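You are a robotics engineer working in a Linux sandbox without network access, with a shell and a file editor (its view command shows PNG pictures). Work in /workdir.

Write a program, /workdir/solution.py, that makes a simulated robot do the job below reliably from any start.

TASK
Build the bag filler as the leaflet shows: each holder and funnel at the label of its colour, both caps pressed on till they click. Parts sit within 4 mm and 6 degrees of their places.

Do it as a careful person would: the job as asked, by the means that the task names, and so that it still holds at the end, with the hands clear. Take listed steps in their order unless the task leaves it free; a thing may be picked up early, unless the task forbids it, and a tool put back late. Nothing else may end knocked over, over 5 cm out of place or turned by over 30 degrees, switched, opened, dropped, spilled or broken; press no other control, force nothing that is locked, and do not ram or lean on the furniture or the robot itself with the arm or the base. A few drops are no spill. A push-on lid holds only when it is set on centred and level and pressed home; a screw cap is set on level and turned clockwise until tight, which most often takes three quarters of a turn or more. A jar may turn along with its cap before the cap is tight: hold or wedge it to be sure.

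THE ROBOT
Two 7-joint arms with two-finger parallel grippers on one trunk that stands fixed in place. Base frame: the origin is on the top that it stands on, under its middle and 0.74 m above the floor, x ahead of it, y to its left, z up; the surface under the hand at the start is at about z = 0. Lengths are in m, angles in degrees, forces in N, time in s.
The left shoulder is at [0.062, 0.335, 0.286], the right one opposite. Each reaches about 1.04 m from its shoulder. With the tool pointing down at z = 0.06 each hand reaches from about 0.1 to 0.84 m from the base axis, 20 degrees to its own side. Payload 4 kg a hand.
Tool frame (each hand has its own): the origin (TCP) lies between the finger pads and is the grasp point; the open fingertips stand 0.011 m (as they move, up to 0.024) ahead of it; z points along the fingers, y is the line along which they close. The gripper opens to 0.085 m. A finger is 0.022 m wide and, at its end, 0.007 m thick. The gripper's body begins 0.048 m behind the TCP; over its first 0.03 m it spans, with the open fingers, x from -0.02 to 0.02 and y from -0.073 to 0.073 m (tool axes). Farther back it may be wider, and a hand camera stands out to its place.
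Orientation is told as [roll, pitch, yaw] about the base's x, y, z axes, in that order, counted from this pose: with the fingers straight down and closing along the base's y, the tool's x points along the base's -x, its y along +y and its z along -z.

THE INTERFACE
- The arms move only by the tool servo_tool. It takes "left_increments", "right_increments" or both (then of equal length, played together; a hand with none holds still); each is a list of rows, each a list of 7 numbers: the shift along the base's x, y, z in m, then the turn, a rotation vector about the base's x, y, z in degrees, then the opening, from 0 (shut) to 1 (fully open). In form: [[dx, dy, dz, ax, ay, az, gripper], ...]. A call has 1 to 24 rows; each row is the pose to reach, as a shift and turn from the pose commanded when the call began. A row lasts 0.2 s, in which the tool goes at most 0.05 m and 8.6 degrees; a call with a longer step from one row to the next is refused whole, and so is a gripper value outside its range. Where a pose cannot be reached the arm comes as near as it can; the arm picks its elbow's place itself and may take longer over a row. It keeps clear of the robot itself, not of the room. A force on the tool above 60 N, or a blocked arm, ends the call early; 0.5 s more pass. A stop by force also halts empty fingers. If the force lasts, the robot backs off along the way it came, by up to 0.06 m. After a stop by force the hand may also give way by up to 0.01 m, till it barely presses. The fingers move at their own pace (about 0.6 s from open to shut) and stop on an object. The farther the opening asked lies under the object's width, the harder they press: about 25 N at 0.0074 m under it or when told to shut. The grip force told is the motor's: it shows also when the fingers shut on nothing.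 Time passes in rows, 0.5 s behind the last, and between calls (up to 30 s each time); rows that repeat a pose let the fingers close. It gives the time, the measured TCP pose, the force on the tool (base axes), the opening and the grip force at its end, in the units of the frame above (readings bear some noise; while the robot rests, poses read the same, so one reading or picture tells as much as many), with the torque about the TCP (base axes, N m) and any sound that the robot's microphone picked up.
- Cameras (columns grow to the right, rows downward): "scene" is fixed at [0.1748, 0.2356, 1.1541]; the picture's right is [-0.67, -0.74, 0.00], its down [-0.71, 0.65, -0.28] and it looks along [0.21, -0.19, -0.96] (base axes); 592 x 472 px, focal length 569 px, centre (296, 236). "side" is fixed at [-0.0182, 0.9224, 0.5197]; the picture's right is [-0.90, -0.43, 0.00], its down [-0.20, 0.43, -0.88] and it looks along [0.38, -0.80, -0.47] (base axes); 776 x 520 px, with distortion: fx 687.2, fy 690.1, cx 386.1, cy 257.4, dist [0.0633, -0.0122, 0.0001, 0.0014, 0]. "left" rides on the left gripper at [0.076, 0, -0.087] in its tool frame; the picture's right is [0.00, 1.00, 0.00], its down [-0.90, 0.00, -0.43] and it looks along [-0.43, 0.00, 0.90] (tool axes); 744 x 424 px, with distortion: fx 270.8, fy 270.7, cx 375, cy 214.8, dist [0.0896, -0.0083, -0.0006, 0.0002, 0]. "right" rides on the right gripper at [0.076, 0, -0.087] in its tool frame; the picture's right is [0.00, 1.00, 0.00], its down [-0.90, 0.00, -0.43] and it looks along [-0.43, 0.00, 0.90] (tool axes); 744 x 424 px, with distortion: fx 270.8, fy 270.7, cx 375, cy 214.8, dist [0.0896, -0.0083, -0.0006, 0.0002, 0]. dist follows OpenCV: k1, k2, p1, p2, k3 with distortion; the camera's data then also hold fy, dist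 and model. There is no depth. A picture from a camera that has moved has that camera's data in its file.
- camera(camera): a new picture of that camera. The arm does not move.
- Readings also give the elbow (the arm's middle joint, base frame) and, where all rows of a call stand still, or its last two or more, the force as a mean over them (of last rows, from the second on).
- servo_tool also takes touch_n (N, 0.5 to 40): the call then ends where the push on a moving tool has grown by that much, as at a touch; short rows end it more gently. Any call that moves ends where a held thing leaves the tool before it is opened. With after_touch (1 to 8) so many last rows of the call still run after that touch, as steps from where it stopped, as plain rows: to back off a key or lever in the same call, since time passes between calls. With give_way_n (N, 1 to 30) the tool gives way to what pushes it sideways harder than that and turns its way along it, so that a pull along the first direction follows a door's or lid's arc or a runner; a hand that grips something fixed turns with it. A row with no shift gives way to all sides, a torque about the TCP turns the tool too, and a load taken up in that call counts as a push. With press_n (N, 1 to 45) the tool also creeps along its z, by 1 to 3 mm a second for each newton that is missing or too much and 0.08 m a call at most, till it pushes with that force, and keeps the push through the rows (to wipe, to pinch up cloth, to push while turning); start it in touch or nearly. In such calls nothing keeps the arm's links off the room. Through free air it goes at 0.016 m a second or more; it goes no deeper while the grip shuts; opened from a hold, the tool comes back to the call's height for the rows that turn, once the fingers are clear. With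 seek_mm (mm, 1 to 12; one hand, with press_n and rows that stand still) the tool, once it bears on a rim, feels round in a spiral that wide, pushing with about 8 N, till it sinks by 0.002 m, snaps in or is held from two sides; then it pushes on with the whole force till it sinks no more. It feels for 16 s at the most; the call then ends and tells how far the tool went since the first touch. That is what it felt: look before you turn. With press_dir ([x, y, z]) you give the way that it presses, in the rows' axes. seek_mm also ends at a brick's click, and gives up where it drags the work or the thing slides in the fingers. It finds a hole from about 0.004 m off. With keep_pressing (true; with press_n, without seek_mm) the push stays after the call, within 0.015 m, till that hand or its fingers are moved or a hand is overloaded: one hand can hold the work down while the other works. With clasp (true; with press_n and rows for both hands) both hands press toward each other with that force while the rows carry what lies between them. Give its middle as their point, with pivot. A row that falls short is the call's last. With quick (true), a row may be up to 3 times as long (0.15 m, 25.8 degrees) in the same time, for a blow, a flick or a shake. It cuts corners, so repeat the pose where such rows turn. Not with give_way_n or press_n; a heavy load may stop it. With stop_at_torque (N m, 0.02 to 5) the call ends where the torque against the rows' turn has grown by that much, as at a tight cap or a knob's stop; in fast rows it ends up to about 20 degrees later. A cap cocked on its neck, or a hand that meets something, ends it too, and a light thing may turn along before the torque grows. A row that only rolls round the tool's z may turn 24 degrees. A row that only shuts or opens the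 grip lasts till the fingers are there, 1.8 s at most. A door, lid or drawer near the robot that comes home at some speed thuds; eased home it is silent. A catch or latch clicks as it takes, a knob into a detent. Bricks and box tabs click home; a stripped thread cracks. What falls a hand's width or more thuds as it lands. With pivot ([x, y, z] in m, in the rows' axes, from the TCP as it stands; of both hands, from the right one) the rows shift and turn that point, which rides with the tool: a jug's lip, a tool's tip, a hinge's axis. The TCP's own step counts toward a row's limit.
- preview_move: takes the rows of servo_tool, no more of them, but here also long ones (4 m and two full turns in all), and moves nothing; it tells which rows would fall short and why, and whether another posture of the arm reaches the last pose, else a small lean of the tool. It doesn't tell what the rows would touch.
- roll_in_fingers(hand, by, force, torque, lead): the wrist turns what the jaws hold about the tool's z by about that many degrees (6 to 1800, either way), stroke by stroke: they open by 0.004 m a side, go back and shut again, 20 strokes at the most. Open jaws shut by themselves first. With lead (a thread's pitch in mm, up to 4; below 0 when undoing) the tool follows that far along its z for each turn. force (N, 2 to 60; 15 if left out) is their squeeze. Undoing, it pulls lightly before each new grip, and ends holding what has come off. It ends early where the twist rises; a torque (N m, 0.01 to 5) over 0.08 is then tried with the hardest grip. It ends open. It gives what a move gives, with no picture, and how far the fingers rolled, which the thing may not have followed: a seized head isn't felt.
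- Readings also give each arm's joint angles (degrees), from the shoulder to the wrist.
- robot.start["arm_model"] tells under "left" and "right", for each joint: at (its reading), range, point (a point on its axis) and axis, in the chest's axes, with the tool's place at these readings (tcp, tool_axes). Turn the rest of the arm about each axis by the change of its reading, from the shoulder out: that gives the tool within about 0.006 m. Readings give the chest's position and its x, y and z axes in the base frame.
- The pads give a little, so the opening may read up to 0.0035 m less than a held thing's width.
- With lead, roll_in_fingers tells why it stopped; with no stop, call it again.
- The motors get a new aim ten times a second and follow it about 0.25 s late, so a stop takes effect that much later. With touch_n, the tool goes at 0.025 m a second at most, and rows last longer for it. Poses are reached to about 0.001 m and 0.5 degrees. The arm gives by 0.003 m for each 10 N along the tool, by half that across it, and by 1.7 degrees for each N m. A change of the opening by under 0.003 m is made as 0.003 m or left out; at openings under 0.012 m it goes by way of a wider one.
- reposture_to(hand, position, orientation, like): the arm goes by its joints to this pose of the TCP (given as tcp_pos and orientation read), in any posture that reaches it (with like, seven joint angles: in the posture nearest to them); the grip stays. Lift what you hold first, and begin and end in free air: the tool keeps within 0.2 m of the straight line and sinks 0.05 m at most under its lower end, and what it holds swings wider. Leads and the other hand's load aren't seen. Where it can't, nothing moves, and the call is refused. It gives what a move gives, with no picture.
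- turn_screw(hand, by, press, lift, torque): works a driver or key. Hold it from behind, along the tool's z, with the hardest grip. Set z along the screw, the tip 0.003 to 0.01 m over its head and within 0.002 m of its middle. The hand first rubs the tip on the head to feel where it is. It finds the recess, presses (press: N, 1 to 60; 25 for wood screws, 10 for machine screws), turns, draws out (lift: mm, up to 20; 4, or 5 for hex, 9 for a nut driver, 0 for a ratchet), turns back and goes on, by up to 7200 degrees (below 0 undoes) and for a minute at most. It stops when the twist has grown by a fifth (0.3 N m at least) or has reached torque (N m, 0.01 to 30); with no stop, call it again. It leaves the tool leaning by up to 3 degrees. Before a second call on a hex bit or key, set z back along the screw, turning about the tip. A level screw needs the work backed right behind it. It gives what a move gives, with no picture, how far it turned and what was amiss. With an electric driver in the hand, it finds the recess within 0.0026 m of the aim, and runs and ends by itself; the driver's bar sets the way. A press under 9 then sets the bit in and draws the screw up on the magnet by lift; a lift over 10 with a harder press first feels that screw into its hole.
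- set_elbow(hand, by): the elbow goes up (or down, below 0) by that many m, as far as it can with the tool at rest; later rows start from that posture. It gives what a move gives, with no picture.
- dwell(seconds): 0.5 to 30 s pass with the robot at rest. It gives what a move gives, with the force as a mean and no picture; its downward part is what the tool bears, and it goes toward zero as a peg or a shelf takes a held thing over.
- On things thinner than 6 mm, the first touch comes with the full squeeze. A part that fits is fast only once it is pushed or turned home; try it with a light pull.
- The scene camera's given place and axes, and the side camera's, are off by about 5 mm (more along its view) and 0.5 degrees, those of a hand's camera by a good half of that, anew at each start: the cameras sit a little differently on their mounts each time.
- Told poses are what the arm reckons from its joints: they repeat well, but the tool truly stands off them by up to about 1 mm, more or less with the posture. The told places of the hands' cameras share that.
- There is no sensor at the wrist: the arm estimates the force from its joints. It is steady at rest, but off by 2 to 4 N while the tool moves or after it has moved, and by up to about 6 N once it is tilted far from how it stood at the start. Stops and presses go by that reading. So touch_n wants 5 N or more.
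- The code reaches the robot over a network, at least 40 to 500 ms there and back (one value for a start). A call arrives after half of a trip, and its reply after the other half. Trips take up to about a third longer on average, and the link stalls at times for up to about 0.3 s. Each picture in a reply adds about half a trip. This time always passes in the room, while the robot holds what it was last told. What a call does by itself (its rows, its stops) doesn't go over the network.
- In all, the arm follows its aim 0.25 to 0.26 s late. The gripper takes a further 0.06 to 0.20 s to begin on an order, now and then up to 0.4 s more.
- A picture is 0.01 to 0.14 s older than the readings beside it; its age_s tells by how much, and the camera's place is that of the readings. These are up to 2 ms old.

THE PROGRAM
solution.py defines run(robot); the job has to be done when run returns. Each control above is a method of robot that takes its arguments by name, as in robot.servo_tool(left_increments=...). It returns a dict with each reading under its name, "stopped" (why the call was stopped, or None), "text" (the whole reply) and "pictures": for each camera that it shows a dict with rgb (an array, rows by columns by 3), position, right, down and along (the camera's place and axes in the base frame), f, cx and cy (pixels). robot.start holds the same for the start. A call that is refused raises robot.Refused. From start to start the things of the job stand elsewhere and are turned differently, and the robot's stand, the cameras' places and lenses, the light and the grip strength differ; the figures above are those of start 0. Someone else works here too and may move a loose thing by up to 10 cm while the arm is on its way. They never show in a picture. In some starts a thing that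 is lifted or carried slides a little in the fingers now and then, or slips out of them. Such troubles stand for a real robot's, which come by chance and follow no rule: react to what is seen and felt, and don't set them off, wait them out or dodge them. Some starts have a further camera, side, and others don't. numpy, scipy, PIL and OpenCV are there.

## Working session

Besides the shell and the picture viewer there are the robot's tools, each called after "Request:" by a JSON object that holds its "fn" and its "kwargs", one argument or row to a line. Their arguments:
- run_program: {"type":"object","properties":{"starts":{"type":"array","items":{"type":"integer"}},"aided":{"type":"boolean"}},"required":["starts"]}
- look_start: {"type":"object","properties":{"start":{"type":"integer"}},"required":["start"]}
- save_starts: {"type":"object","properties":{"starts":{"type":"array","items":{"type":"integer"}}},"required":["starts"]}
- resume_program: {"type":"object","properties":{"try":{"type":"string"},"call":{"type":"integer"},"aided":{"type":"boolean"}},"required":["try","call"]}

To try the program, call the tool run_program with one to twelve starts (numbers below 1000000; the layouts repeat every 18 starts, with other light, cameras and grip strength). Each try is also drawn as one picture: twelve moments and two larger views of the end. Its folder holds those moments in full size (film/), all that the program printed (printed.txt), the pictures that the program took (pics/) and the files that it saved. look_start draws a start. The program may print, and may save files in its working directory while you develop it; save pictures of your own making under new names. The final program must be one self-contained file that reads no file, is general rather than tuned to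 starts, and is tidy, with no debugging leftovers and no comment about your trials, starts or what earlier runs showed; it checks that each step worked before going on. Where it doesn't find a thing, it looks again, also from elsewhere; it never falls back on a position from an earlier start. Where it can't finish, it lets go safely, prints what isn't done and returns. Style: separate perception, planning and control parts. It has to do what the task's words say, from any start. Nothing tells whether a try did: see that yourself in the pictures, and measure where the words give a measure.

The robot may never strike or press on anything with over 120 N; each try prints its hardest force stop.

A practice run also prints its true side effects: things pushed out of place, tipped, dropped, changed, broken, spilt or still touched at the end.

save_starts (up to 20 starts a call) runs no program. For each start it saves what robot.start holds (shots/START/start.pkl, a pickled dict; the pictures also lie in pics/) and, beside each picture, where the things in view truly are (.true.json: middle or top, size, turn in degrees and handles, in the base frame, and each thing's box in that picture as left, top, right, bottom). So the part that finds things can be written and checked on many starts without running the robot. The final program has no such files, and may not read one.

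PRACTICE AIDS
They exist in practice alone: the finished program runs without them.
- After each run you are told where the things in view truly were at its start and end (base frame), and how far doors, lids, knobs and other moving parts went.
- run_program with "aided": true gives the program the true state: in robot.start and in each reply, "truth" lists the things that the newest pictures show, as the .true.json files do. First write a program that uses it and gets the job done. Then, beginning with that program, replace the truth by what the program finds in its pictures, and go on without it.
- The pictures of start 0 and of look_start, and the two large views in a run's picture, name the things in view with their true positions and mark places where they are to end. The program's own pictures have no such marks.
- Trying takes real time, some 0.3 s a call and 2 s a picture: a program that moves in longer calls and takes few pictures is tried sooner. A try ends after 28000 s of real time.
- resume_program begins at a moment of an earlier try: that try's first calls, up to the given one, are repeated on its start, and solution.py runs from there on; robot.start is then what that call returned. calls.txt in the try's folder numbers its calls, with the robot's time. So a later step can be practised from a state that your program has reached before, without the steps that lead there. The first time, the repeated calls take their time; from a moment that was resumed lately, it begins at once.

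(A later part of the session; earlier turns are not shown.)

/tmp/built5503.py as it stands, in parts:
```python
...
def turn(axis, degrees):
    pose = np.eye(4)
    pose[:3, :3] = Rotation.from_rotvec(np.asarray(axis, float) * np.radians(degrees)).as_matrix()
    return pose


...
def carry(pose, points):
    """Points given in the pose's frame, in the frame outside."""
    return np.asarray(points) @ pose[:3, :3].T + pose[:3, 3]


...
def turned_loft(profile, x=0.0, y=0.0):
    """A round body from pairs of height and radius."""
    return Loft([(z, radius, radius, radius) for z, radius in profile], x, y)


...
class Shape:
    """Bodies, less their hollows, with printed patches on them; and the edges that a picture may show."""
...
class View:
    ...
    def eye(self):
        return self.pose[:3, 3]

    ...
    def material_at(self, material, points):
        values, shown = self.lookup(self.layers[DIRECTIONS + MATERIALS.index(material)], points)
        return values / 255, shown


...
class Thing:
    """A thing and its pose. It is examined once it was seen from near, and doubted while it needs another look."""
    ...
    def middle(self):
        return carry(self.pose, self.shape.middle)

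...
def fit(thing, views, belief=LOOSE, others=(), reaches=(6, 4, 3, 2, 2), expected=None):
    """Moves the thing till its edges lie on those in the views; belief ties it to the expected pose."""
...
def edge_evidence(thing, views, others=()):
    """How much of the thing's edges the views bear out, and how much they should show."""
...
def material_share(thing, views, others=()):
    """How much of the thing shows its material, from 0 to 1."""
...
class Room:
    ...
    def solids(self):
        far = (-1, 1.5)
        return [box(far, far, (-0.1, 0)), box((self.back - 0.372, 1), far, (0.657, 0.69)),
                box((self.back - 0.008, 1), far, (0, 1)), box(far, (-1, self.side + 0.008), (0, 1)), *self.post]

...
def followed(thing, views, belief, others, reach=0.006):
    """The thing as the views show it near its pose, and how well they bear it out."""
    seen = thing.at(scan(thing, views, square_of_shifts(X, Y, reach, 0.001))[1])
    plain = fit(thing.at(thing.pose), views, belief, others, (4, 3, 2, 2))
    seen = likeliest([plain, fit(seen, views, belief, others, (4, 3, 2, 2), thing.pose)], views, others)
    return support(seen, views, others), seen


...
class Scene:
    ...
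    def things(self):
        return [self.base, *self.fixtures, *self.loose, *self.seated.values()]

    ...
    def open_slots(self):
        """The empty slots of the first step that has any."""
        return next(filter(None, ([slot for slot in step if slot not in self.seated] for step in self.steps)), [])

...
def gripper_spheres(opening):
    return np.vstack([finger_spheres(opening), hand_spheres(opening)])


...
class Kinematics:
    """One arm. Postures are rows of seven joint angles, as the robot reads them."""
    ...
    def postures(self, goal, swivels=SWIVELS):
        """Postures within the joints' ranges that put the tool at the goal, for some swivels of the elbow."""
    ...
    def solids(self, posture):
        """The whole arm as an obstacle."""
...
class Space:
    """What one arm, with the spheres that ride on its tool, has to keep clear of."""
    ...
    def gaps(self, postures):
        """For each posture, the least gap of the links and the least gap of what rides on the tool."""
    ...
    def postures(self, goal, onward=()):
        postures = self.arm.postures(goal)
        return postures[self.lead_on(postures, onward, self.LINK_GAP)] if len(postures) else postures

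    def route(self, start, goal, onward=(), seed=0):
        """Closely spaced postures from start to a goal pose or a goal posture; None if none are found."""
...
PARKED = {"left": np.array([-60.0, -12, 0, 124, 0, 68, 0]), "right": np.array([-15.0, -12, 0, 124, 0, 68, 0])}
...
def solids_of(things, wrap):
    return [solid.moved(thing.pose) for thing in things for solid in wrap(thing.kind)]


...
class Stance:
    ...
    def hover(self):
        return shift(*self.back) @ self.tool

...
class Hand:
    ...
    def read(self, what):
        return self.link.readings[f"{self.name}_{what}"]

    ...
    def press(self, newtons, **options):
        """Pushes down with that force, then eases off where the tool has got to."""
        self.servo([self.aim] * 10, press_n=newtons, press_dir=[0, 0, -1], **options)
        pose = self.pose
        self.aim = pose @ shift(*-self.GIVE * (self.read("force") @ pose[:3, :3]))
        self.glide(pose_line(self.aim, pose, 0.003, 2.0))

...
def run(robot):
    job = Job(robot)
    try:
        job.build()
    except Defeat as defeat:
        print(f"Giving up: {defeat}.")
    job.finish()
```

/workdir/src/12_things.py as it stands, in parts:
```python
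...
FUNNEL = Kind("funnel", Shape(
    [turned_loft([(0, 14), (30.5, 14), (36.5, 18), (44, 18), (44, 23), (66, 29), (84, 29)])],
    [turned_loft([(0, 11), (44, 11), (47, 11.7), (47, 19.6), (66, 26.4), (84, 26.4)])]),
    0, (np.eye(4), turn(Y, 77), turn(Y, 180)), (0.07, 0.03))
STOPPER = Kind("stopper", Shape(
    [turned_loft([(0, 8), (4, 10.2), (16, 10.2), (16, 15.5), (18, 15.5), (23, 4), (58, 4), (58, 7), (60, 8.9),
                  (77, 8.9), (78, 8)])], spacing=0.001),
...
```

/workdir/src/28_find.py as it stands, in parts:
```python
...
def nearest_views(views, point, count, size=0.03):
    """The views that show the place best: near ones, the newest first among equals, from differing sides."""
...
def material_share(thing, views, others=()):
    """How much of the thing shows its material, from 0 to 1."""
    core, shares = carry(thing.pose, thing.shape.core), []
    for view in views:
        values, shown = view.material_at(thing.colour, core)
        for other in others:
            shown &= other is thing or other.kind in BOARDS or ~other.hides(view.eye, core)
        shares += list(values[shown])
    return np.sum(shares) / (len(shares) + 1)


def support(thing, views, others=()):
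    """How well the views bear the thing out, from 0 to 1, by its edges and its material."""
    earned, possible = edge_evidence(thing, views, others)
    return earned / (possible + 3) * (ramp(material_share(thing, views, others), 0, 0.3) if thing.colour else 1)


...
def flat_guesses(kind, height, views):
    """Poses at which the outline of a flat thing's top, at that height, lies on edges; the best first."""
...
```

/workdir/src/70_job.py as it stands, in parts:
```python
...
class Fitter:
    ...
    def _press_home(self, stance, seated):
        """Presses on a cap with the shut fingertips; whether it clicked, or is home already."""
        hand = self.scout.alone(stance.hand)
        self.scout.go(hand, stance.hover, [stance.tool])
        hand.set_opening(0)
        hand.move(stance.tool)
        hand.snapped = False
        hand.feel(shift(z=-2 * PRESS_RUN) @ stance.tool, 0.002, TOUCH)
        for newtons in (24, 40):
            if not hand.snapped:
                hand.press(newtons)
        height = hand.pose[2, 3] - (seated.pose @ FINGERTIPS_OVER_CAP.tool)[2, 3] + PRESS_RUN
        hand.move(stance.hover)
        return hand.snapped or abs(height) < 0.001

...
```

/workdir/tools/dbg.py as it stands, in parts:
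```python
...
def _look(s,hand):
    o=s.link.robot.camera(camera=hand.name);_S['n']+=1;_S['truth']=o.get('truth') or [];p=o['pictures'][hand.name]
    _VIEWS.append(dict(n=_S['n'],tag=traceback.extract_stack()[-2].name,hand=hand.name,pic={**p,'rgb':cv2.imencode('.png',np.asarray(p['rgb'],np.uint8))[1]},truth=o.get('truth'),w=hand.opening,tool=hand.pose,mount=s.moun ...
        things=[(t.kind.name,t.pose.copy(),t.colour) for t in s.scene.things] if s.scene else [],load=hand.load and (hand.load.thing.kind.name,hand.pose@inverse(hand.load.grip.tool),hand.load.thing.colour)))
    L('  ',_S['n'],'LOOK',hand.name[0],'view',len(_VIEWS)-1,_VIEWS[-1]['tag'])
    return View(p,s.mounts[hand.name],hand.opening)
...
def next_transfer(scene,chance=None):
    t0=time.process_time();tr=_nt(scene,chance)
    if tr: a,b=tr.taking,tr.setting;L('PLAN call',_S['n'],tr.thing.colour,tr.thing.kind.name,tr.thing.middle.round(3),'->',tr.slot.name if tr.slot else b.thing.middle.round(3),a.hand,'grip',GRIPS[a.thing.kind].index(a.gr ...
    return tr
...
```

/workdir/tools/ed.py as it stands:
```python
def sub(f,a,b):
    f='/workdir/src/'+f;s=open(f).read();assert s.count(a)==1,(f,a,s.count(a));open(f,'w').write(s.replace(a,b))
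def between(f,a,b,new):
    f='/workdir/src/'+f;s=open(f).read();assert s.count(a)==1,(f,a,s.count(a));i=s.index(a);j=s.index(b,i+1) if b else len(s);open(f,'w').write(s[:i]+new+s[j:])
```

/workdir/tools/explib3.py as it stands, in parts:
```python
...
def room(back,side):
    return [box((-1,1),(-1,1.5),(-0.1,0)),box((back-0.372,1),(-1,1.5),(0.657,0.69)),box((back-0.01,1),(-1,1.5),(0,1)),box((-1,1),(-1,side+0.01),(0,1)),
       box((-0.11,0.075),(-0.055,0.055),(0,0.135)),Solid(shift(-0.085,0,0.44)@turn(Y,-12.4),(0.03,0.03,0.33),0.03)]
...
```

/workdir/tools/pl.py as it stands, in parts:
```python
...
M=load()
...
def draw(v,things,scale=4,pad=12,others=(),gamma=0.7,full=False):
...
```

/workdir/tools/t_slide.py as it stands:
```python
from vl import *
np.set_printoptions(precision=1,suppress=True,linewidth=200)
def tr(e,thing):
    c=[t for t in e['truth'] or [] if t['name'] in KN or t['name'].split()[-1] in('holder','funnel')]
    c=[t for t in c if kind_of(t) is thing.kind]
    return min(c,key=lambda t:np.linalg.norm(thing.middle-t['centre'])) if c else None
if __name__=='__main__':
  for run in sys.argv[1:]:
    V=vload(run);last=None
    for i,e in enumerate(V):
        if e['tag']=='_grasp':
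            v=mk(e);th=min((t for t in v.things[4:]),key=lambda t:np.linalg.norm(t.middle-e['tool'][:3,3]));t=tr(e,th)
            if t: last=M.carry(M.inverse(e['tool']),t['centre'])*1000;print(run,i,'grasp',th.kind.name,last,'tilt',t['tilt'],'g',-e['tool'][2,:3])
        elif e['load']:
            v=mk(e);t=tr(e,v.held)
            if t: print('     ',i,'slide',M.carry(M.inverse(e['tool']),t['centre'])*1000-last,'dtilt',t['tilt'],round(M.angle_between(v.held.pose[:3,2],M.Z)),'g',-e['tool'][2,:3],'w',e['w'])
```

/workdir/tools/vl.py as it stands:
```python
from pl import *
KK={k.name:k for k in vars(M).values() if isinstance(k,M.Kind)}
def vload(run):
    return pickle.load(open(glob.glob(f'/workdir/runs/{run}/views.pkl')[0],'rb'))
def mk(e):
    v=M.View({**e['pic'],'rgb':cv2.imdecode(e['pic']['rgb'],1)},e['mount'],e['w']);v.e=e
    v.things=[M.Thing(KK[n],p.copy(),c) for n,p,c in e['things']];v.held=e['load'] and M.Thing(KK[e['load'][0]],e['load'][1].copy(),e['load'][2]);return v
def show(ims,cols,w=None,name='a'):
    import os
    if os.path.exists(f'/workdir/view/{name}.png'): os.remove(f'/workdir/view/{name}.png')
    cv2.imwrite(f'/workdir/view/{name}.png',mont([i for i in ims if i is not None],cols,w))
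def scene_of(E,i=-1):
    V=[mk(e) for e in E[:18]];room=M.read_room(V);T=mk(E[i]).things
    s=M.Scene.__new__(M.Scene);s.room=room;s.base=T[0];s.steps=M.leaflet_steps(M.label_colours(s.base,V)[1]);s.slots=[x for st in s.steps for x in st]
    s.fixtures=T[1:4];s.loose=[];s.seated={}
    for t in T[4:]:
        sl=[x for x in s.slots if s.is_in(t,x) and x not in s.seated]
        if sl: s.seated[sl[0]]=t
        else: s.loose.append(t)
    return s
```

```bash
cd /workdir; n=$(grep -n "doesn't sit" runs/016_start0/log.txt | head -1 | cut -d: -f1); sed -n "$((n-27)),$((n))p" runs/016_start0/log.txt | cut -c1-250; grep -n "LOOK" runs/016_start2/log.txt | awk '{print $1,$(NF-1),$NF}' | sed -n '88,135p' | tr '\n' ';'; cat tools/t_shape.py
```

```text
   225 LOOK r view 56 _grasp
      followed holder 0.78 moved [0.4, -0.2, 0.0] 0.2 err[0.8, -0.5, -0.7] tilt 12.9/13 dyaw 0.3
   226 servo r 2  t549 [189.0, -366.8, 68.1] F [0.4, -2.9, 0.4] w 35.9  
   227 servo r 4 {'touch_n': 12.0} t550 [189.0, -366.7, 79.8] F [-2.4, -2.5, -1.0] w 35.9  
   228 servo r 3  t552 [188.8, -366.8, 117.9] F [-2.5, -1.3, -1.4] w 35.9  
      lowered mean z 191 -> 143 42 132
   229 servo r 18  t558 [343.1, -201.4, 191.4] F [-0.5, -2.1, -1.8] w 35.9  
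   230 repos r 0  t560 [343.2, -201.8, 190.9] F [-0.1, -1.9, -1.0] w 35.9  
   231 servo r 18  t565 [372.9, 16.2, 137.9] F [-1.9, -1.9, -1.0] w 35.9  
   232 repos r 0  t567 [373.2, 15.7, 137.7] F [-2.8, -1.8, -1.3] w 35.9  
   233 servo r 10  t570 [333.4, 144.0, 117.0] F [0.2, -3.2, -0.8] w 35.9  
   234 LOOK r view 57 _lined_up
      inhand holder 0.64 moved [-0.2, 0.2, -0.1] 0.1 err[-0.7, -0.1, -0.5] tilt 0.4/1 dyaw 0.6
      followed base 0.87 moved [-0.6, 1.0, -0.0] 0.1 err[-0.4, 1.0, 0.8] tilt 0.1/0 dyaw 0.4
   235 servo r 3  t573 [334.0, 144.7, 91.2] F [-0.5, -1.7, -1.0] w 35.9  
   236 LOOK r view 58 _lined_up
      inhand holder 0.56 moved [-0.1, 0.2, 0.0] 0.1 err[-1.1, -0.7, -0.4] tilt 0.3/0 dyaw 0.5
      followed base 0.89 moved [0.0, -0.0, -0.1] 0.0 err[-0.4, 0.9, 0.7] tilt 0.1/0 dyaw 0.3
   237 servo r 2  t575 [333.9, 144.8, 91.3] F [-0.6, -1.7, -1.0] w 35.9  
   238 servo r 14 {'touch_n': 6.0} t578 [333.2, 144.9, 84.6] F [-2.3, -3.8, -0.8] w 35.9 TOUCH 
   239 servo r 10 {'press_n': 9, 'press_dir': [0, 0, -1], 'seek_mm': 3} t588 [328.1, 140.9, 77.5] F [-0.1, -3.3, 2.7] w 35.9 it sank and bears again, or is held from two sides {'the right tool went since the first touch': [-0.0052, -0.0043, -0.0068]}
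   240 servo r 2  t590 [327.5, 140.4, 78.3] F [0.4, -3.2, 0.7] w 35.9  
   241 servo r 2  t591 [327.5, 140.4, 78.4] F [0.4, -3.2, 1.0] w 55.9  
   242 servo r 6 {'touch_n': 12.0} t593 [320.2, 134.7, 95.7] F [0.6, -1.7, -1.2] w 55.9  
   243 servo r 4  t595 [300.2, 119.1, 138.9] F [-0.7, -1.5, -0.9] w 55.9  
   244 LOOK r view 59 confirm
      followed holder 0.53 moved [1.8, 2.0, 1.6] 0.3 err[3.1, 3.5, -2.7] tilt 0.3/9 dyaw 0.4
SETBACK the holder doesn't sit right in its place
521: 87 confirm;526: 88 take;533: 89 views_from;535: 90 views_from;537: 91 views_from;542: 92 views_from;547: 93 take;551: 94 _grasp;558: 95 _lined_up;562: 96 _lined_up;571: 97 confirm;576: 98 take;580: 99 _grasp;588: 100 _lined_up;592: 101 _lined_up;601: 102 confirm;615: 103 take;619: 104 _grasp;626: 105 _lined_up;630: 106 _lined_up;638: 107 confirm;650: 108 take;654: 109 _grasp;662: 110 _lined_up;666: 111 _lined_up;674: 112 confirm;680: 113 take;684: 114 _grasp;691: 115 views_from;693: 116 views_from;695: 117 views_from;697: 118 views_from;704: 119 take;708: 120 _grasp;715: 121 views_from;717: 122 views_from;719: 123 views_from;721: 124 views_from;728: 125 take;732: 126 _grasp;739: 127 views_from;741: 128 views_from;743: 129 views_from;745: 130 views_from;752: 131 take;756: 132 _grasp;763: 133 _lined_up;770: 134 put;from vl import *
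from t_slide import tr
globals().update({k:v for k,v in vars(M).items() if not k.startswith("__")})
def holder(a,b,r,h,e,t,ri,c): return Shape([Loft([(0,a-c,b-c,max(r-c,.3)),(c,a,b,r),(h-e,a,b,r),(h,a-e,b-e,max(r-e,.3))])],[slab(2*(a-t),2*(b-t),(3,h),ri)])
def upright(t,w,h,r,pr,ph,pt): return Shape([Loft([(0,t-1.3,18.7,r),(1.5,t,20,r),(20,t,20,r),(20,t,w,r),(h,t,w,r)]),turned_loft([(h,pr),(ph-2.5,pr),(ph,pt)])])
def cap(r,h1,r2,h2,r3,h3,ri,r0): return Shape([turned_loft([(0,r0),(1,r),(h1,r),(h2,r2),(h3,r3)])],[turned_loft([(0,ri),(13,ri)])],spacing=0.001)
def funnel(r0,z1,z2,r2,z3,r3,z4,r4,h,ri): return Shape([turned_loft([(0,r0),(z1,r0),(z2,r2),(z3,r2),(z3,r3),(z4,r4),(h,r4)])],[turned_loft([(0,11),(44,11),(47,11.7),(47,19.6),(66,ri),(h,ri)])])
def stopper(r0,r1,z1,r2,t,z3,r3,z4,r5,h): return Shape([turned_loft([(0,r0),(4,r1),(z1,r1),(z1,r2),(z1+t,r2),(z3,r3),(z4,r3),(z4,r5-1.9),(z4+2,r5),(h-1,r5),(h,r5-.9)])],spacing=0.001)
P={'holder':(HOLDER,holder,[25.85,17.85,3,52,.3,2.5,1,1.3]),'upright':(UPRIGHT,upright,[6,29,118,0,5,140,3.4]),'cap':(CAP,cap,[11.3,15.8,9.3,17.6,3.5,19,5.5,11.2]),
'funnel':(FUNNEL,funnel,[14,30.5,36.5,18,44,23,66,29,84,26.4]),'stopper':(STOPPER,stopper,[8,10.2,16,15.5,2,23,4,58,8.9,78])}
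kind,make,p=P[sys.argv[1]];p=np.array(p,float);D=[]
for run in sys.argv[2:]:
    for e in vload(run):
        if e['tag'] in('take','_grasp','put','confirm'):
            v=mk(e);ahead=carry(e['tool'],[0,0,0.02 if e['tag']=='_grasp' else 0.09])
            th=min(v.things[4:],key=lambda t:np.linalg.norm(t.middle-ahead));t=tr(e,th)
            if th.kind is kind and t and abs(t['tilt']-angle_between(th.pose[:3,2],Z))<3 and np.linalg.norm(th.middle-t['centre'])<0.004:
                o=[x for x in v.things if x is not th and np.linalg.norm(x.middle-th.middle)<.2 and x.kind not in BOARDS]
                th.pose=shift(z=t['centre'][2]-th.middle[2])@th.pose if abs(t['centre'][2]-th.middle[2])>.001 else th.pose
                D.append((v,followed(th,[v],RESTING,o)[1],o))
D=D[::max(1,len(D)//24)]
print(len(D),'views')
def score(shape):
    kind.shape=shape;out=[]
    for v,th,o in D:
        s=fit(th.at(th.pose),[v],RESTING,(),(3,2));g=Sighting(v,s,o)
        m,c=g.match(2);w=np.where(g.rim,1,.4)
        out.append((w*c*np.exp(-.5*(m/.5)**2)).sum()/w.sum())
    return np.mean(out)
print('old',score(kind.shape));best=score(make(*p));print('start',best)
for step in(.6,.3,.3,.15):
    for i in range(len(p)):
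        for sg in(1,-1):
            moved=False
            while True:
                q=p.copy();q[i]+=sg*step
                if q[i]<0: break
                s=score(make(*q))
                if s<=best+0.0007: break
                p,best,moved=q,s,True
            if moved: break
    print(step,np.round(p,2).tolist(),round(best,3),flush=True)
```

```bash
cd /workdir/tools; export OMP_NUM_THREADS=1; cat > t_b.py <<'E'
from vl import *
E=vload('016_start2');ims=[]
for i in (88,113,114,115,116,117,103,104):
  v=mk(E[i]);ref=[0.529,-0.208,0.013] if i not in(103,104) else M.carry(v.tool,[0,0,0.05])
  t=min([t for t in v.things if t.kind is M.STOPPER],key=lambda t:np.linalg.norm(t.middle-ref));oth=[o for o in v.things if o is not t]
  sc,t=M.followed(t,[v],M.RESTING,oth);print(i,round(sc,2),M.edge_evidence(t,[v],oth),M.material_share(t,[v],oth))
  ims+=[draw(v,[t],380,others=oth,gamma=1)]
show(ims,4,380)
E
python3 t_b.py; (python3 t_shape.py stopper 016_start0 016_start1 016_start2 016_start5 016_start14 > /tmp/st.txt &  python3 t_shape.py funnel 016_start0 016_start1 016_start2 016_start5 016_start14 > /tmp/fu.txt; wait); cat /tmp/st.txt /tmp/fu.txt
```

```text
88 0.25 (np.float64(129.15434160736518), np.float64(166.2773209594074)) 0.09813486370157819
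113 0.6 (np.float64(99.48568435432479), np.float64(162.1851997698626)) 0.6664753706360593
114 0.4 (np.float64(117.76915829814602), np.float64(199.8409690309417)) 0.2071736011477762
115 0.71 (np.float64(126.1148632599176), np.float64(174.20951600181618)) 0.7105691056910569
116 0.75 (np.float64(139.2056244857206), np.float64(183.81280401384254)) 0.31506456241033
117 0.64 (np.float64(113.95649538354924), np.float64(175.0)) 0.4835007173601148
103 0.85 (np.float64(65.88913922806681), np.float64(74.60000000000001)) 0.5443328550932568
104 0.72 (np.float64(92.98299851018045), np.float64(115.6)) 0.27699665231946435
31 views
old 0.745339980460093
start 0.745339980460093
0.6 [7.4, 10.2, 16.0, 15.5, 2.0, 23.6, 4.0, 58.0, 8.9, 78.0] 0.757
0.3 [7.4, 10.2, 16.0, 15.5, 2.0, 23.6, 4.0, 58.0, 8.9, 78.0] 0.757
0.3 [7.4, 10.2, 16.0, 15.5, 2.0, 23.6, 4.0, 58.0, 8.9, 78.0] 0.757
0.15 [7.4, 10.2, 16.0, 15.5, 2.0, 23.45, 4.0, 58.0, 8.9, 77.85] 0.759
27 views
old 0.6658524503530459
start 0.6658524503530459
0.6 [14.0, 30.5, 35.9, 18.0, 44.0, 23.0, 66.6, 29.0, 83.4, 26.4] 0.673
0.3 [14.0, 30.5, 35.9, 18.0, 43.7, 23.0, 65.7, 29.0, 83.4, 26.4] 0.686
0.3 [14.0, 30.5, 35.9, 18.0, 43.7, 23.0, 65.7, 29.0, 83.4, 26.4] 0.686
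0.15 [14.0, 30.5, 35.9, 18.0, 43.7, 23.0, 65.7, 29.0, 83.55, 26.4] 0.692
```

View /workdir/view/a.png

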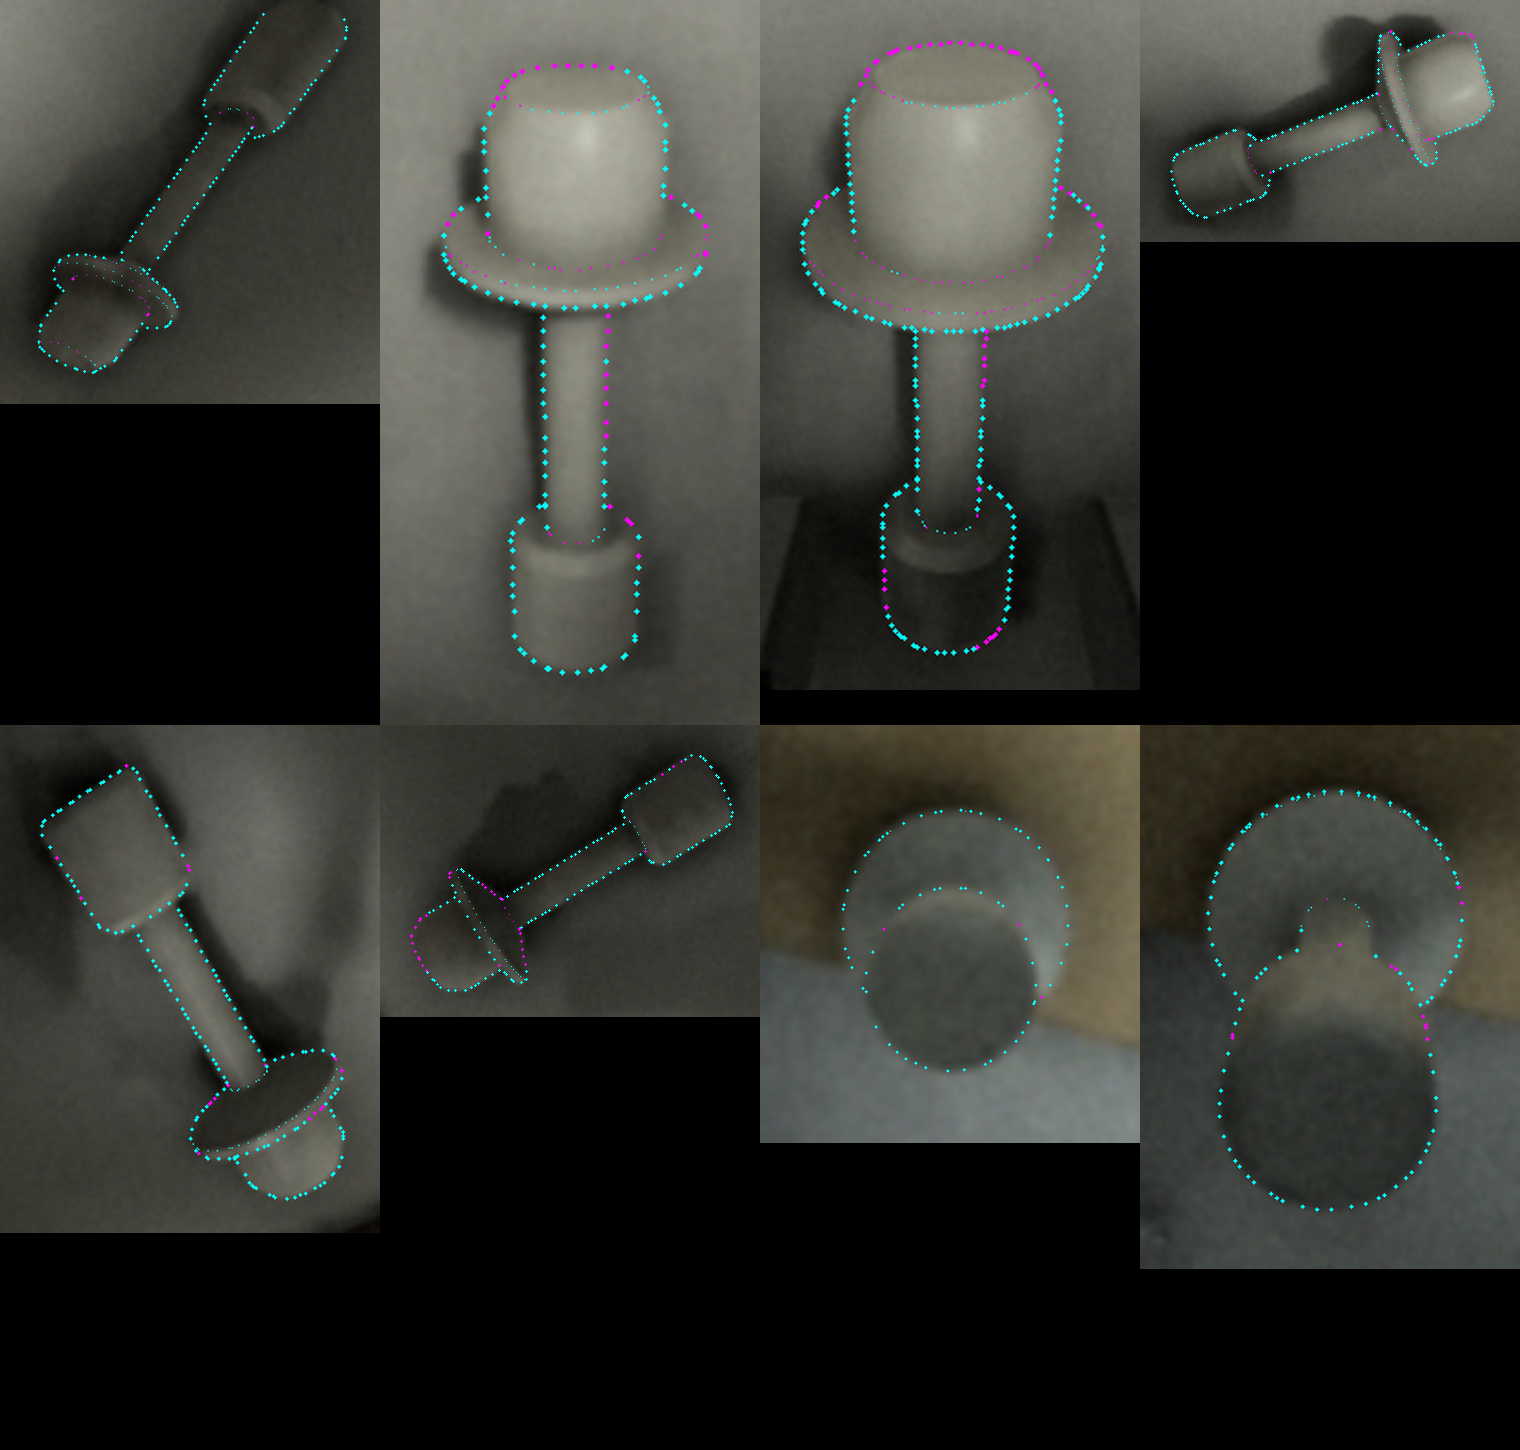

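```bash
cd /workdir/tools; export OMP_NUM_THREADS=1; cat > t_b.py <<'E'
from vl import *
ims=[]
for run in('016_start2','016_start5'):
 E=vload(run);n=0
 for i,e in enumerate(E):
  if e['tag'] in('take','_grasp','confirm'):
    v=mk(e);t=min(v.things[4:],key=lambda t:np.linalg.norm(t.middle-M.carry(v.tool,[0,0,0.06])))
    if t.kind is M.FUNNEL and n<6 and (run[-1]=='5' and i>95 or run[-1]=='2' and i>92):
      oth=[o for o in v.things if o is not t];n+=1
      sc,t=M.followed(t,[v],M.RESTING,oth);print(i,e['tag'],round(sc,2))
      ims+=[draw(v,[t],330,others=oth,gamma=0.8)]
show(ims,4,330)
E
python3 t_b.py
```

```text
93 take 0.65
94 _grasp 0.63
97 confirm 0.67
98 take 0.63
99 _grasp 0.58
102 confirm 0.69
96 _grasp 0.69
99 take 0.7
100 _grasp 0.7
103 confirm 0.75
```

View /workdir/view/a.png

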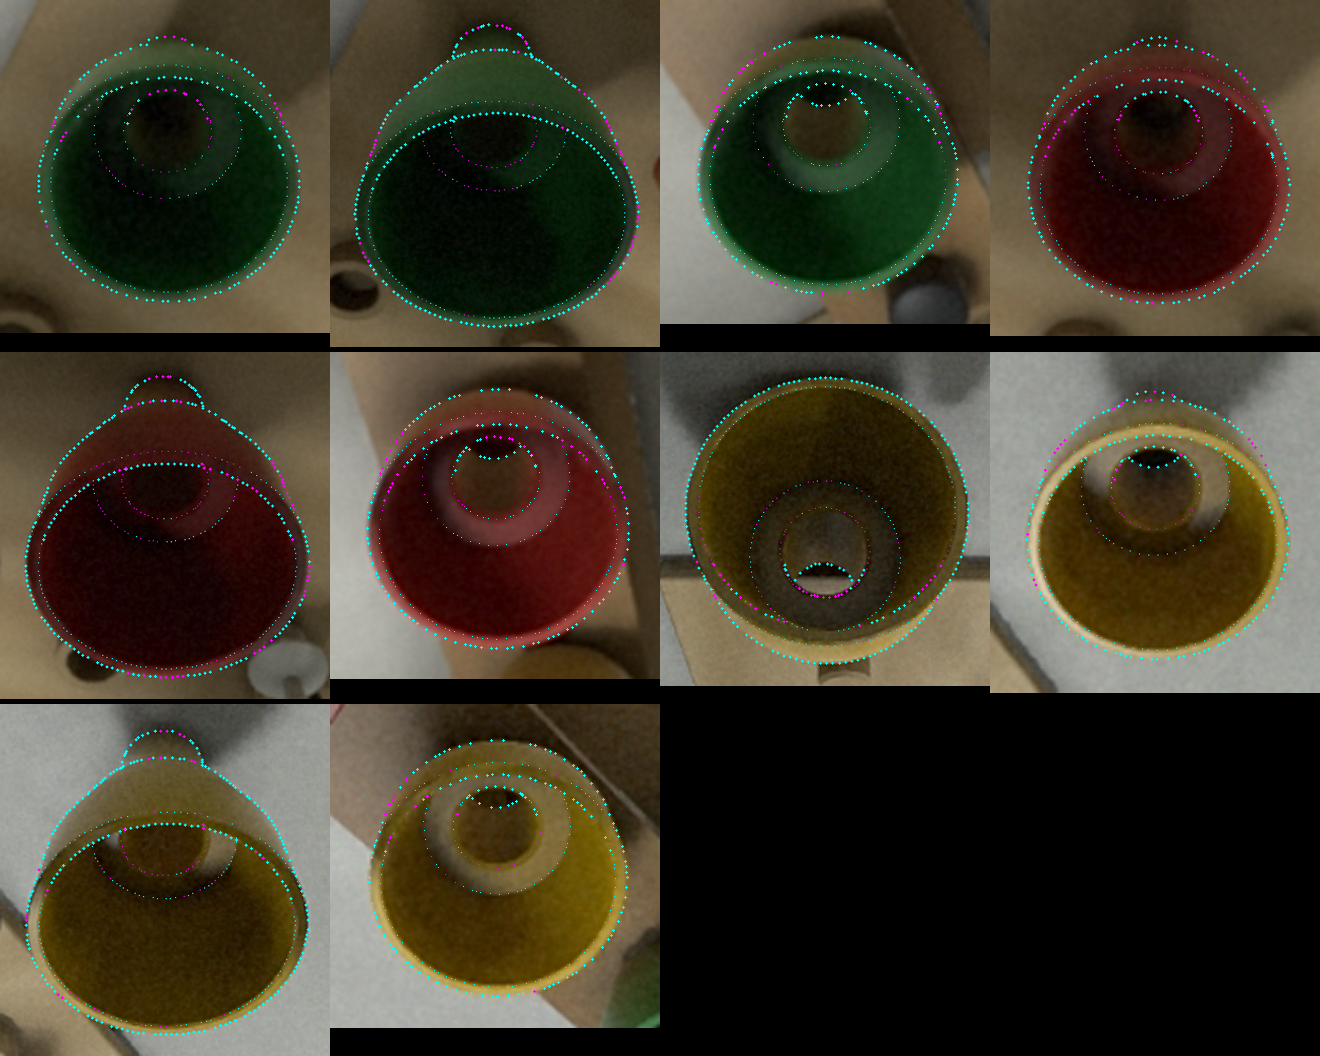

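```bash
cd /workdir/tools; export OMP_NUM_THREADS=1; python3 - <<'E'
s=open('t_shape.py').read()
s=s.replace("def funnel(r0,z1,z2,r2,z3,r3,z4,r4,h,ri): return Shape([turned_loft([(0,r0),(z1,r0),(z2,r2),(z3,r2),(z3,r3),(z4,r4),(h,r4)])],[turned_loft([(0,11),(44,11),(47,11.7),(47,19.6),(66,ri),(h,ri)])])",
"def funnel(r0,z1,z2,r2,z3,r3,z4,r4,r5,h,ri,rb,rc,zl,rl,rm): return Shape([turned_loft([(0,r0),(z1,r0),(z2,r2),(z3,r2),(z3,r3),(z4,r4),(h,r5)])],[turned_loft([(0,rb),(44,rb),(zl,rc),(zl,rl),(66,rm),(h,ri)])])")
s=s.replace("[14,30.5,36.5,18,44,23,66,29,84,26.4]","[14,30.5,35.9,18,43.7,23,65.7,29,29,83.55,26.4,11,11.7,47,19.6,26.4]")
open('t_shape.py','w').write(s)
E
(python3 t_shape.py funnel 016_start0 016_start1 016_start2 016_start5 016_start14 > /tmp/fu.txt &
python3 - <<'E'
from ed import *
sub('12_things.py',"[(0, 8), (4, 10.2), (16, 10.2), (16, 15.5), (18, 15.5), (23, 4)","[(0, 7.4), (4, 10.2), (16, 10.2), (16, 15.5), (18, 15.5), (23.5, 4)")
sub('28_find.py','''    """How much of the thing shows its material, from 0 to 1."""''','''    """How much of the thing shows its material, from 0 to 1. In a shadow, white may show as black."""''')
sub('28_find.py','''        values, shown = view.material_at(thing.colour, core)
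''','''        values, shown = view.material_at(thing.colour, core)
        values += view.material_at("black", core)[0] if thing.colour == "white" else 0
''')
sub('70_job.py','''        for newtons in (24, 40):
            if not hand.snapped:
                hand.press(newtons)
''','''        hand.press(24)
        if not hand.snapped:
            hand.press(40)
''')
E
cat > t_b.py <<'E'
from vl import *
E=vload('016_start7');V=[mk(e) for e in E[:17]];s=scene_of(E,17);known=s.things[:4]
for height in (0.026,0.018,0.01,0.036):
  for pose in M.flat_guesses(M.DECK,height,V):
    d=M.fit(M.Thing(M.DECK,pose),V,others=known,reaches=M.WIDE);n=M.nearest_views(V,d.middle,6,0.1);print(height,pose[:3,3],d.middle.round(3),M.support(d,n,known),M.edge_evidence(d,n,known),M.edge_evidence(d,n)[1])
E
python3 t_b.py; wait); cat /tmp/fu.txt
```

```text
0.026 [0.292 0.34  0.016] [0.292 0.341 0.022] 0.5559441268959905 (np.float64(789.9511541519308), np.float64(1417.9182468793665)) 1417.9182468793665
0.026 [0.212 0.344 0.016] [0.212 0.343 0.022] 0.43499862121086685 (np.float64(599.839860285321), np.float64(1375.9465783031687)) 1375.9465783031687
0.026 [0.372 0.34  0.016] [0.372 0.34  0.023] 0.3758953632238695 (np.float64(540.4910519283692), np.float64(1434.8763475368344)) 1458.0564037311585
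0.018 [0.288 0.34  0.008] [0.288 0.34  0.014] 0.23572477252190568 (np.float64(331.80355321218923), np.float64(1404.5888149657883)) 1404.5888149657883
0.018 [0.396 0.868 0.008] [0.395 0.869 0.013] 0.20475973505744222 (np.float64(98.4689712367239), np.float64(477.9000715355484)) 477.9000715355484
0.018 [0.504 0.092 0.008] [0.503 0.096 0.008] 0.40022316658777873 (np.float64(199.466570332651), np.float64(495.38836675363495)) 1275.2329577349458
0.01 [0.292 0.344 0.   ] [0.292 0.343 0.006] 0.22839036983107322 (np.float64(320.866407432709), np.float64(1401.9034014439173)) 1401.9034014439173
0.01 [0.384 0.872 0.   ] [0.384 0.874 0.003] 0.21176687867579297 (np.float64(103.17549942934332), np.float64(484.2126371910174)) 484.2126371910174
0.01 [0.504 0.04  0.   ] [0.506 0.04  0.005] 0.6099225254618065 (np.float64(289.347246079081), np.float64(471.40000000000003)) 1293.8008708470004
0.036 [0.296 0.34  0.026] [0.296 0.34  0.031] 0.2555854950528685 (np.float64(369.28054522466107), np.float64(1441.841559370474)) 1441.841559370474
0.036 [0.656 0.388 0.026] [0.655 0.387 0.031] 0.3201381080412808 (np.float64(130.93136381672036), np.float64(405.98399949261017)) 416.07104290537086
0.036 [0.392 0.86  0.026] [0.392 0.862 0.028] 0.19158297788467143 (np.float64(94.20096910017703), np.float64(488.6980106493796)) 488.6980106493796
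27 views
old 0.6658524503530459
start 0.6917808267768949
0.6 [14.0, 30.5, 35.9, 18.0, 43.7, 23.0, 65.7, 29.0, 29.0, 83.55, 26.4, 11.0, 12.3, 47.0, 19.6, 25.8] 0.711
0.3 [14.0, 30.5, 35.9, 18.0, 43.7, 23.0, 65.7, 29.0, 29.0, 83.55, 26.4, 10.7, 12.3, 47.0, 19.6, 25.8] 0.713
0.3 [14.0, 30.5, 35.9, 18.0, 43.7, 23.0, 65.7, 29.0, 29.0, 83.55, 26.4, 10.7, 12.3, 47.0, 19.6, 25.8] 0.713
0.15 [14.0, 30.5, 35.9, 18.0, 43.85, 23.0, 65.7, 29.0, 29.0, 83.55, 26.4, 10.7, 12.45, 47.0, 19.6, 25.8] 0.715
```

```bash
cd /workdir/tools; export OMP_NUM_THREADS=1; python3 - <<'E'
from ed import *
between('12_things.py','''    [turned_loft([(0, 14), (30.5''','''    0, (np.eye(4), turn(Y, 77)''','''    [turned_loft([(0, 14), (30.5, 14), (36, 18), (43.9, 18), (43.9, 23), (65.7, 29), (83.6, 29)])],
    [turned_loft([(0, 10.8), (44, 10.8), (47, 12.4), (47, 19.6), (66, 25.8), (83.6, 26.4)])]),
''')
s=open('dbg.py').read()
s=s.replace("tool=hand.pose,","tool=hand.pose,q={k:h.posture for k,h in s.hands.items()},")
open('dbg.py','w').write(s)
E
cat > t_b.py <<'E'
from vl import *
E=vload('016_start1');i=max(k for k,e in enumerate(E) if e['n']<=395);s=scene_of(E,i+1);e=E[i];print(e['tag'],e['hand'],e['tool'].round(2),[x.name for x in s.open_slots()])
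tr=M.next_transfer(s);st=tr.taking;print(st.hand,st.hover.round(2))
arm=M.Kinematics('left');idle=M.Kinematics('right')
sp=M.Space(arm,s.room.solids+idle.solids(M.PARKED['right'])+M.solids_of(s.things,M.rough_solids),M.gripper_spheres(0.078))
ends=sp.postures(st.hover,[st.tool,st.above]);print('ends',ends.round(),sp.gaps(ends))
for q in arm.postures(e['tool']):
    t0=time.time();r=sp.route(q,st.hover,[st.tool,st.above]);print(q.round(),np.round(sp.gaps(q),3).ravel(),r is not None and len(r),round(time.time()-t0,1))
E
python3 t_b.py
```

```text
confirm right [[ 0.38 -0.65 -0.66  0.4 ]
 [-0.32 -0.76  0.57  0.16]
 [-0.87 -0.   -0.5   0.2 ]
 [ 0.    0.    0.    1.  ]] ['stopper of the red funnel', 'stopper of the yellow funnel', 'stopper of the green funnel']
left [[ 0.71 -0.71 -0.    0.5 ]
 [-0.71 -0.71  0.   -0.12]
 [-0.    0.   -1.    0.16]
 [ 0.    0.    0.    1.  ]]
ends [[  71.   68.   84.   56.  -68.   97.   30.]
 [-112.  -68.  -97.   53.  -68.   98.   30.]
 [  68.   60.   64.   56.  -51.   88.   25.]
 [-115.  -61. -117.   53.  -51.   89.   26.]
 [  64.   55.   48.   56.  -38.   82.   19.]
 [-119.  -56. -132.   54.  -38.   83.   21.]
 [  58.   52.   31.   56.  -24.   78.   12.]
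 [-124.  -53. -150.   54.  -24.   78.   14.]
 [  46.   50.   -0.   55.    0.   75.   -1.]
 [  34.   54.  -30.   54.   25.   78.  -14.]
 [-148.  -53.  150.   56.   25.   77.  -12.]
 [  29.   58.  -47.   53.   39.   82.  -21.]
 [-154.  -57.  133.   56.   39.   81.  -19.]
 [  26.   63.  -63.   53.   52.   87.  -26.]
 [-158.  -62.  117.   56.   52.   86.  -25.]
 [  24.   70.  -82.   53.   69.   96.  -31.]
 [-160.  -70.   97.   56.   69.   95.  -31.]] (array([0.065     , 0.065     , 0.065     , 0.065     , 0.065     ,
       0.065     , 0.065     , 0.065     , 0.05484949, 0.06000035,
       0.05684256, 0.065     , 0.065     , 0.065     , 0.065     ,
       0.065     , 0.065     ]), array([0.06726807, 0.06726807, 0.06726807, 0.06726807, 0.06726807,
       0.06726807, 0.06726807, 0.06726807, 0.06726807, 0.06726807,
       0.06726807, 0.06726807, 0.06726807, 0.06726807, 0.06726807,
       0.06726807, 0.06726807]))
```

```bash
cd /workdir/tools; export OMP_NUM_THREADS=1; cat > t_b.py <<'E'
from vl import *
E=vload('016_start1');i=max(k for k,e in enumerate(E) if e['n']<=395);s=scene_of(E,i+1);e=E[i]
arm=M.Kinematics('right');idle=M.Kinematics('left')
sp=M.Space(arm,s.room.solids+idle.solids(M.PARKED['left'])+M.solids_of(s.things,M.rough_solids),M.gripper_spheres(0.078))
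for q in arm.postures(e['tool']):
    t0=time.time();r=sp.route(q,M.PARKED['right']);print(q.round(),np.round(sp.gaps(q),3).ravel(),r is not None and len(r),round(time.time()-t0,1))
E
python3 t_b.py; grep -n "^   39[0-9] \|^   40[0-2]" ../runs/016_start1/log.txt | cut -c1-150
```

```text
[  5.  79. -79.  61.  15.  75. -94.] [0.055 0.047] 56 2.5
[  8.  71. -60.  61.  -5.  74. -82.] [0.057 0.047] 47 1.0
[ 12.  65. -45.  61. -20.  76. -73.] [0.059 0.047] 38 0.8
[ 17.  61. -29.  61. -33.  80. -65.] [0.06  0.047] 34 1.0
[-165.  -60.  151.   63.  -33.   81.  -64.] [0.061 0.047] False 3.5
[ 30.  57.   0.  62. -55.  91. -55.] [0.061 0.047] 33 0.4
[ 42.  59.  29.  63. -74. 104. -49.] [0.059 0.047] 37 0.3
[-140.  -60. -151.   61.  -73.  106.  -48.] [0.059 0.047] 57 0.4
502:   390 servo r 24 {'touch_n': 6.0} t744 [357.0, 196.1, 175.7] F [-4.1, -2.3, 5.1] w 57.2  
503:   391 servo r 9 {'touch_n': 6.0} t745 [357.5, 195.3, 169.7] F [-3.6, -2.0, 5.4] w 57.2 TOUCH 
504:   392 servo r 2  t746 [357.5, 195.3, 169.7] F [-3.5, -1.9, 4.7] w 78.4  
505:   393 servo r 6 {'touch_n': 12.0} t748 [370.6, 183.7, 179.8] F [-4.1, -2.3, 4.0] w 78.4  
506:   394 servo r 4  t750 [402.7, 155.7, 204.8] F [-4.7, -1.8, 5.3] w 78.4  
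507:   395 LOOK r view 93 confirm
516:   396 servo r 8  t782 [455.1, 154.3, 147.9] F [-3.9, -1.9, 3.5] w 78.4  
517:   397 repos r 0  t784 [455.6, 154.5, 148.4] F [-2.6, -1.4, 2.4] w 78.4  
518:   398 servo r 7  t786 [507.7, 101.3, 140.8] F [-1.8, -0.4, 2.6] w 78.4  
519:   399 repos r 0  t788 [507.6, 101.9, 141.1] F [-1.5, -0.4, 1.5] w 78.4  
520:   400 servo r 5  t790 [455.3, 12.2, 107.3] F [-1.3, -1.3, 0.4] w 78.4  
521:   401 repos r 0  t792 [455.4, 12.6, 108.2] F [-2.3, -0.2, -0.4] w 78.4  
522:   402 servo r 2  t793 [445.7, -18.3, 112.4] F [-2.0, 0.4, -0.2] w 78.4  
```

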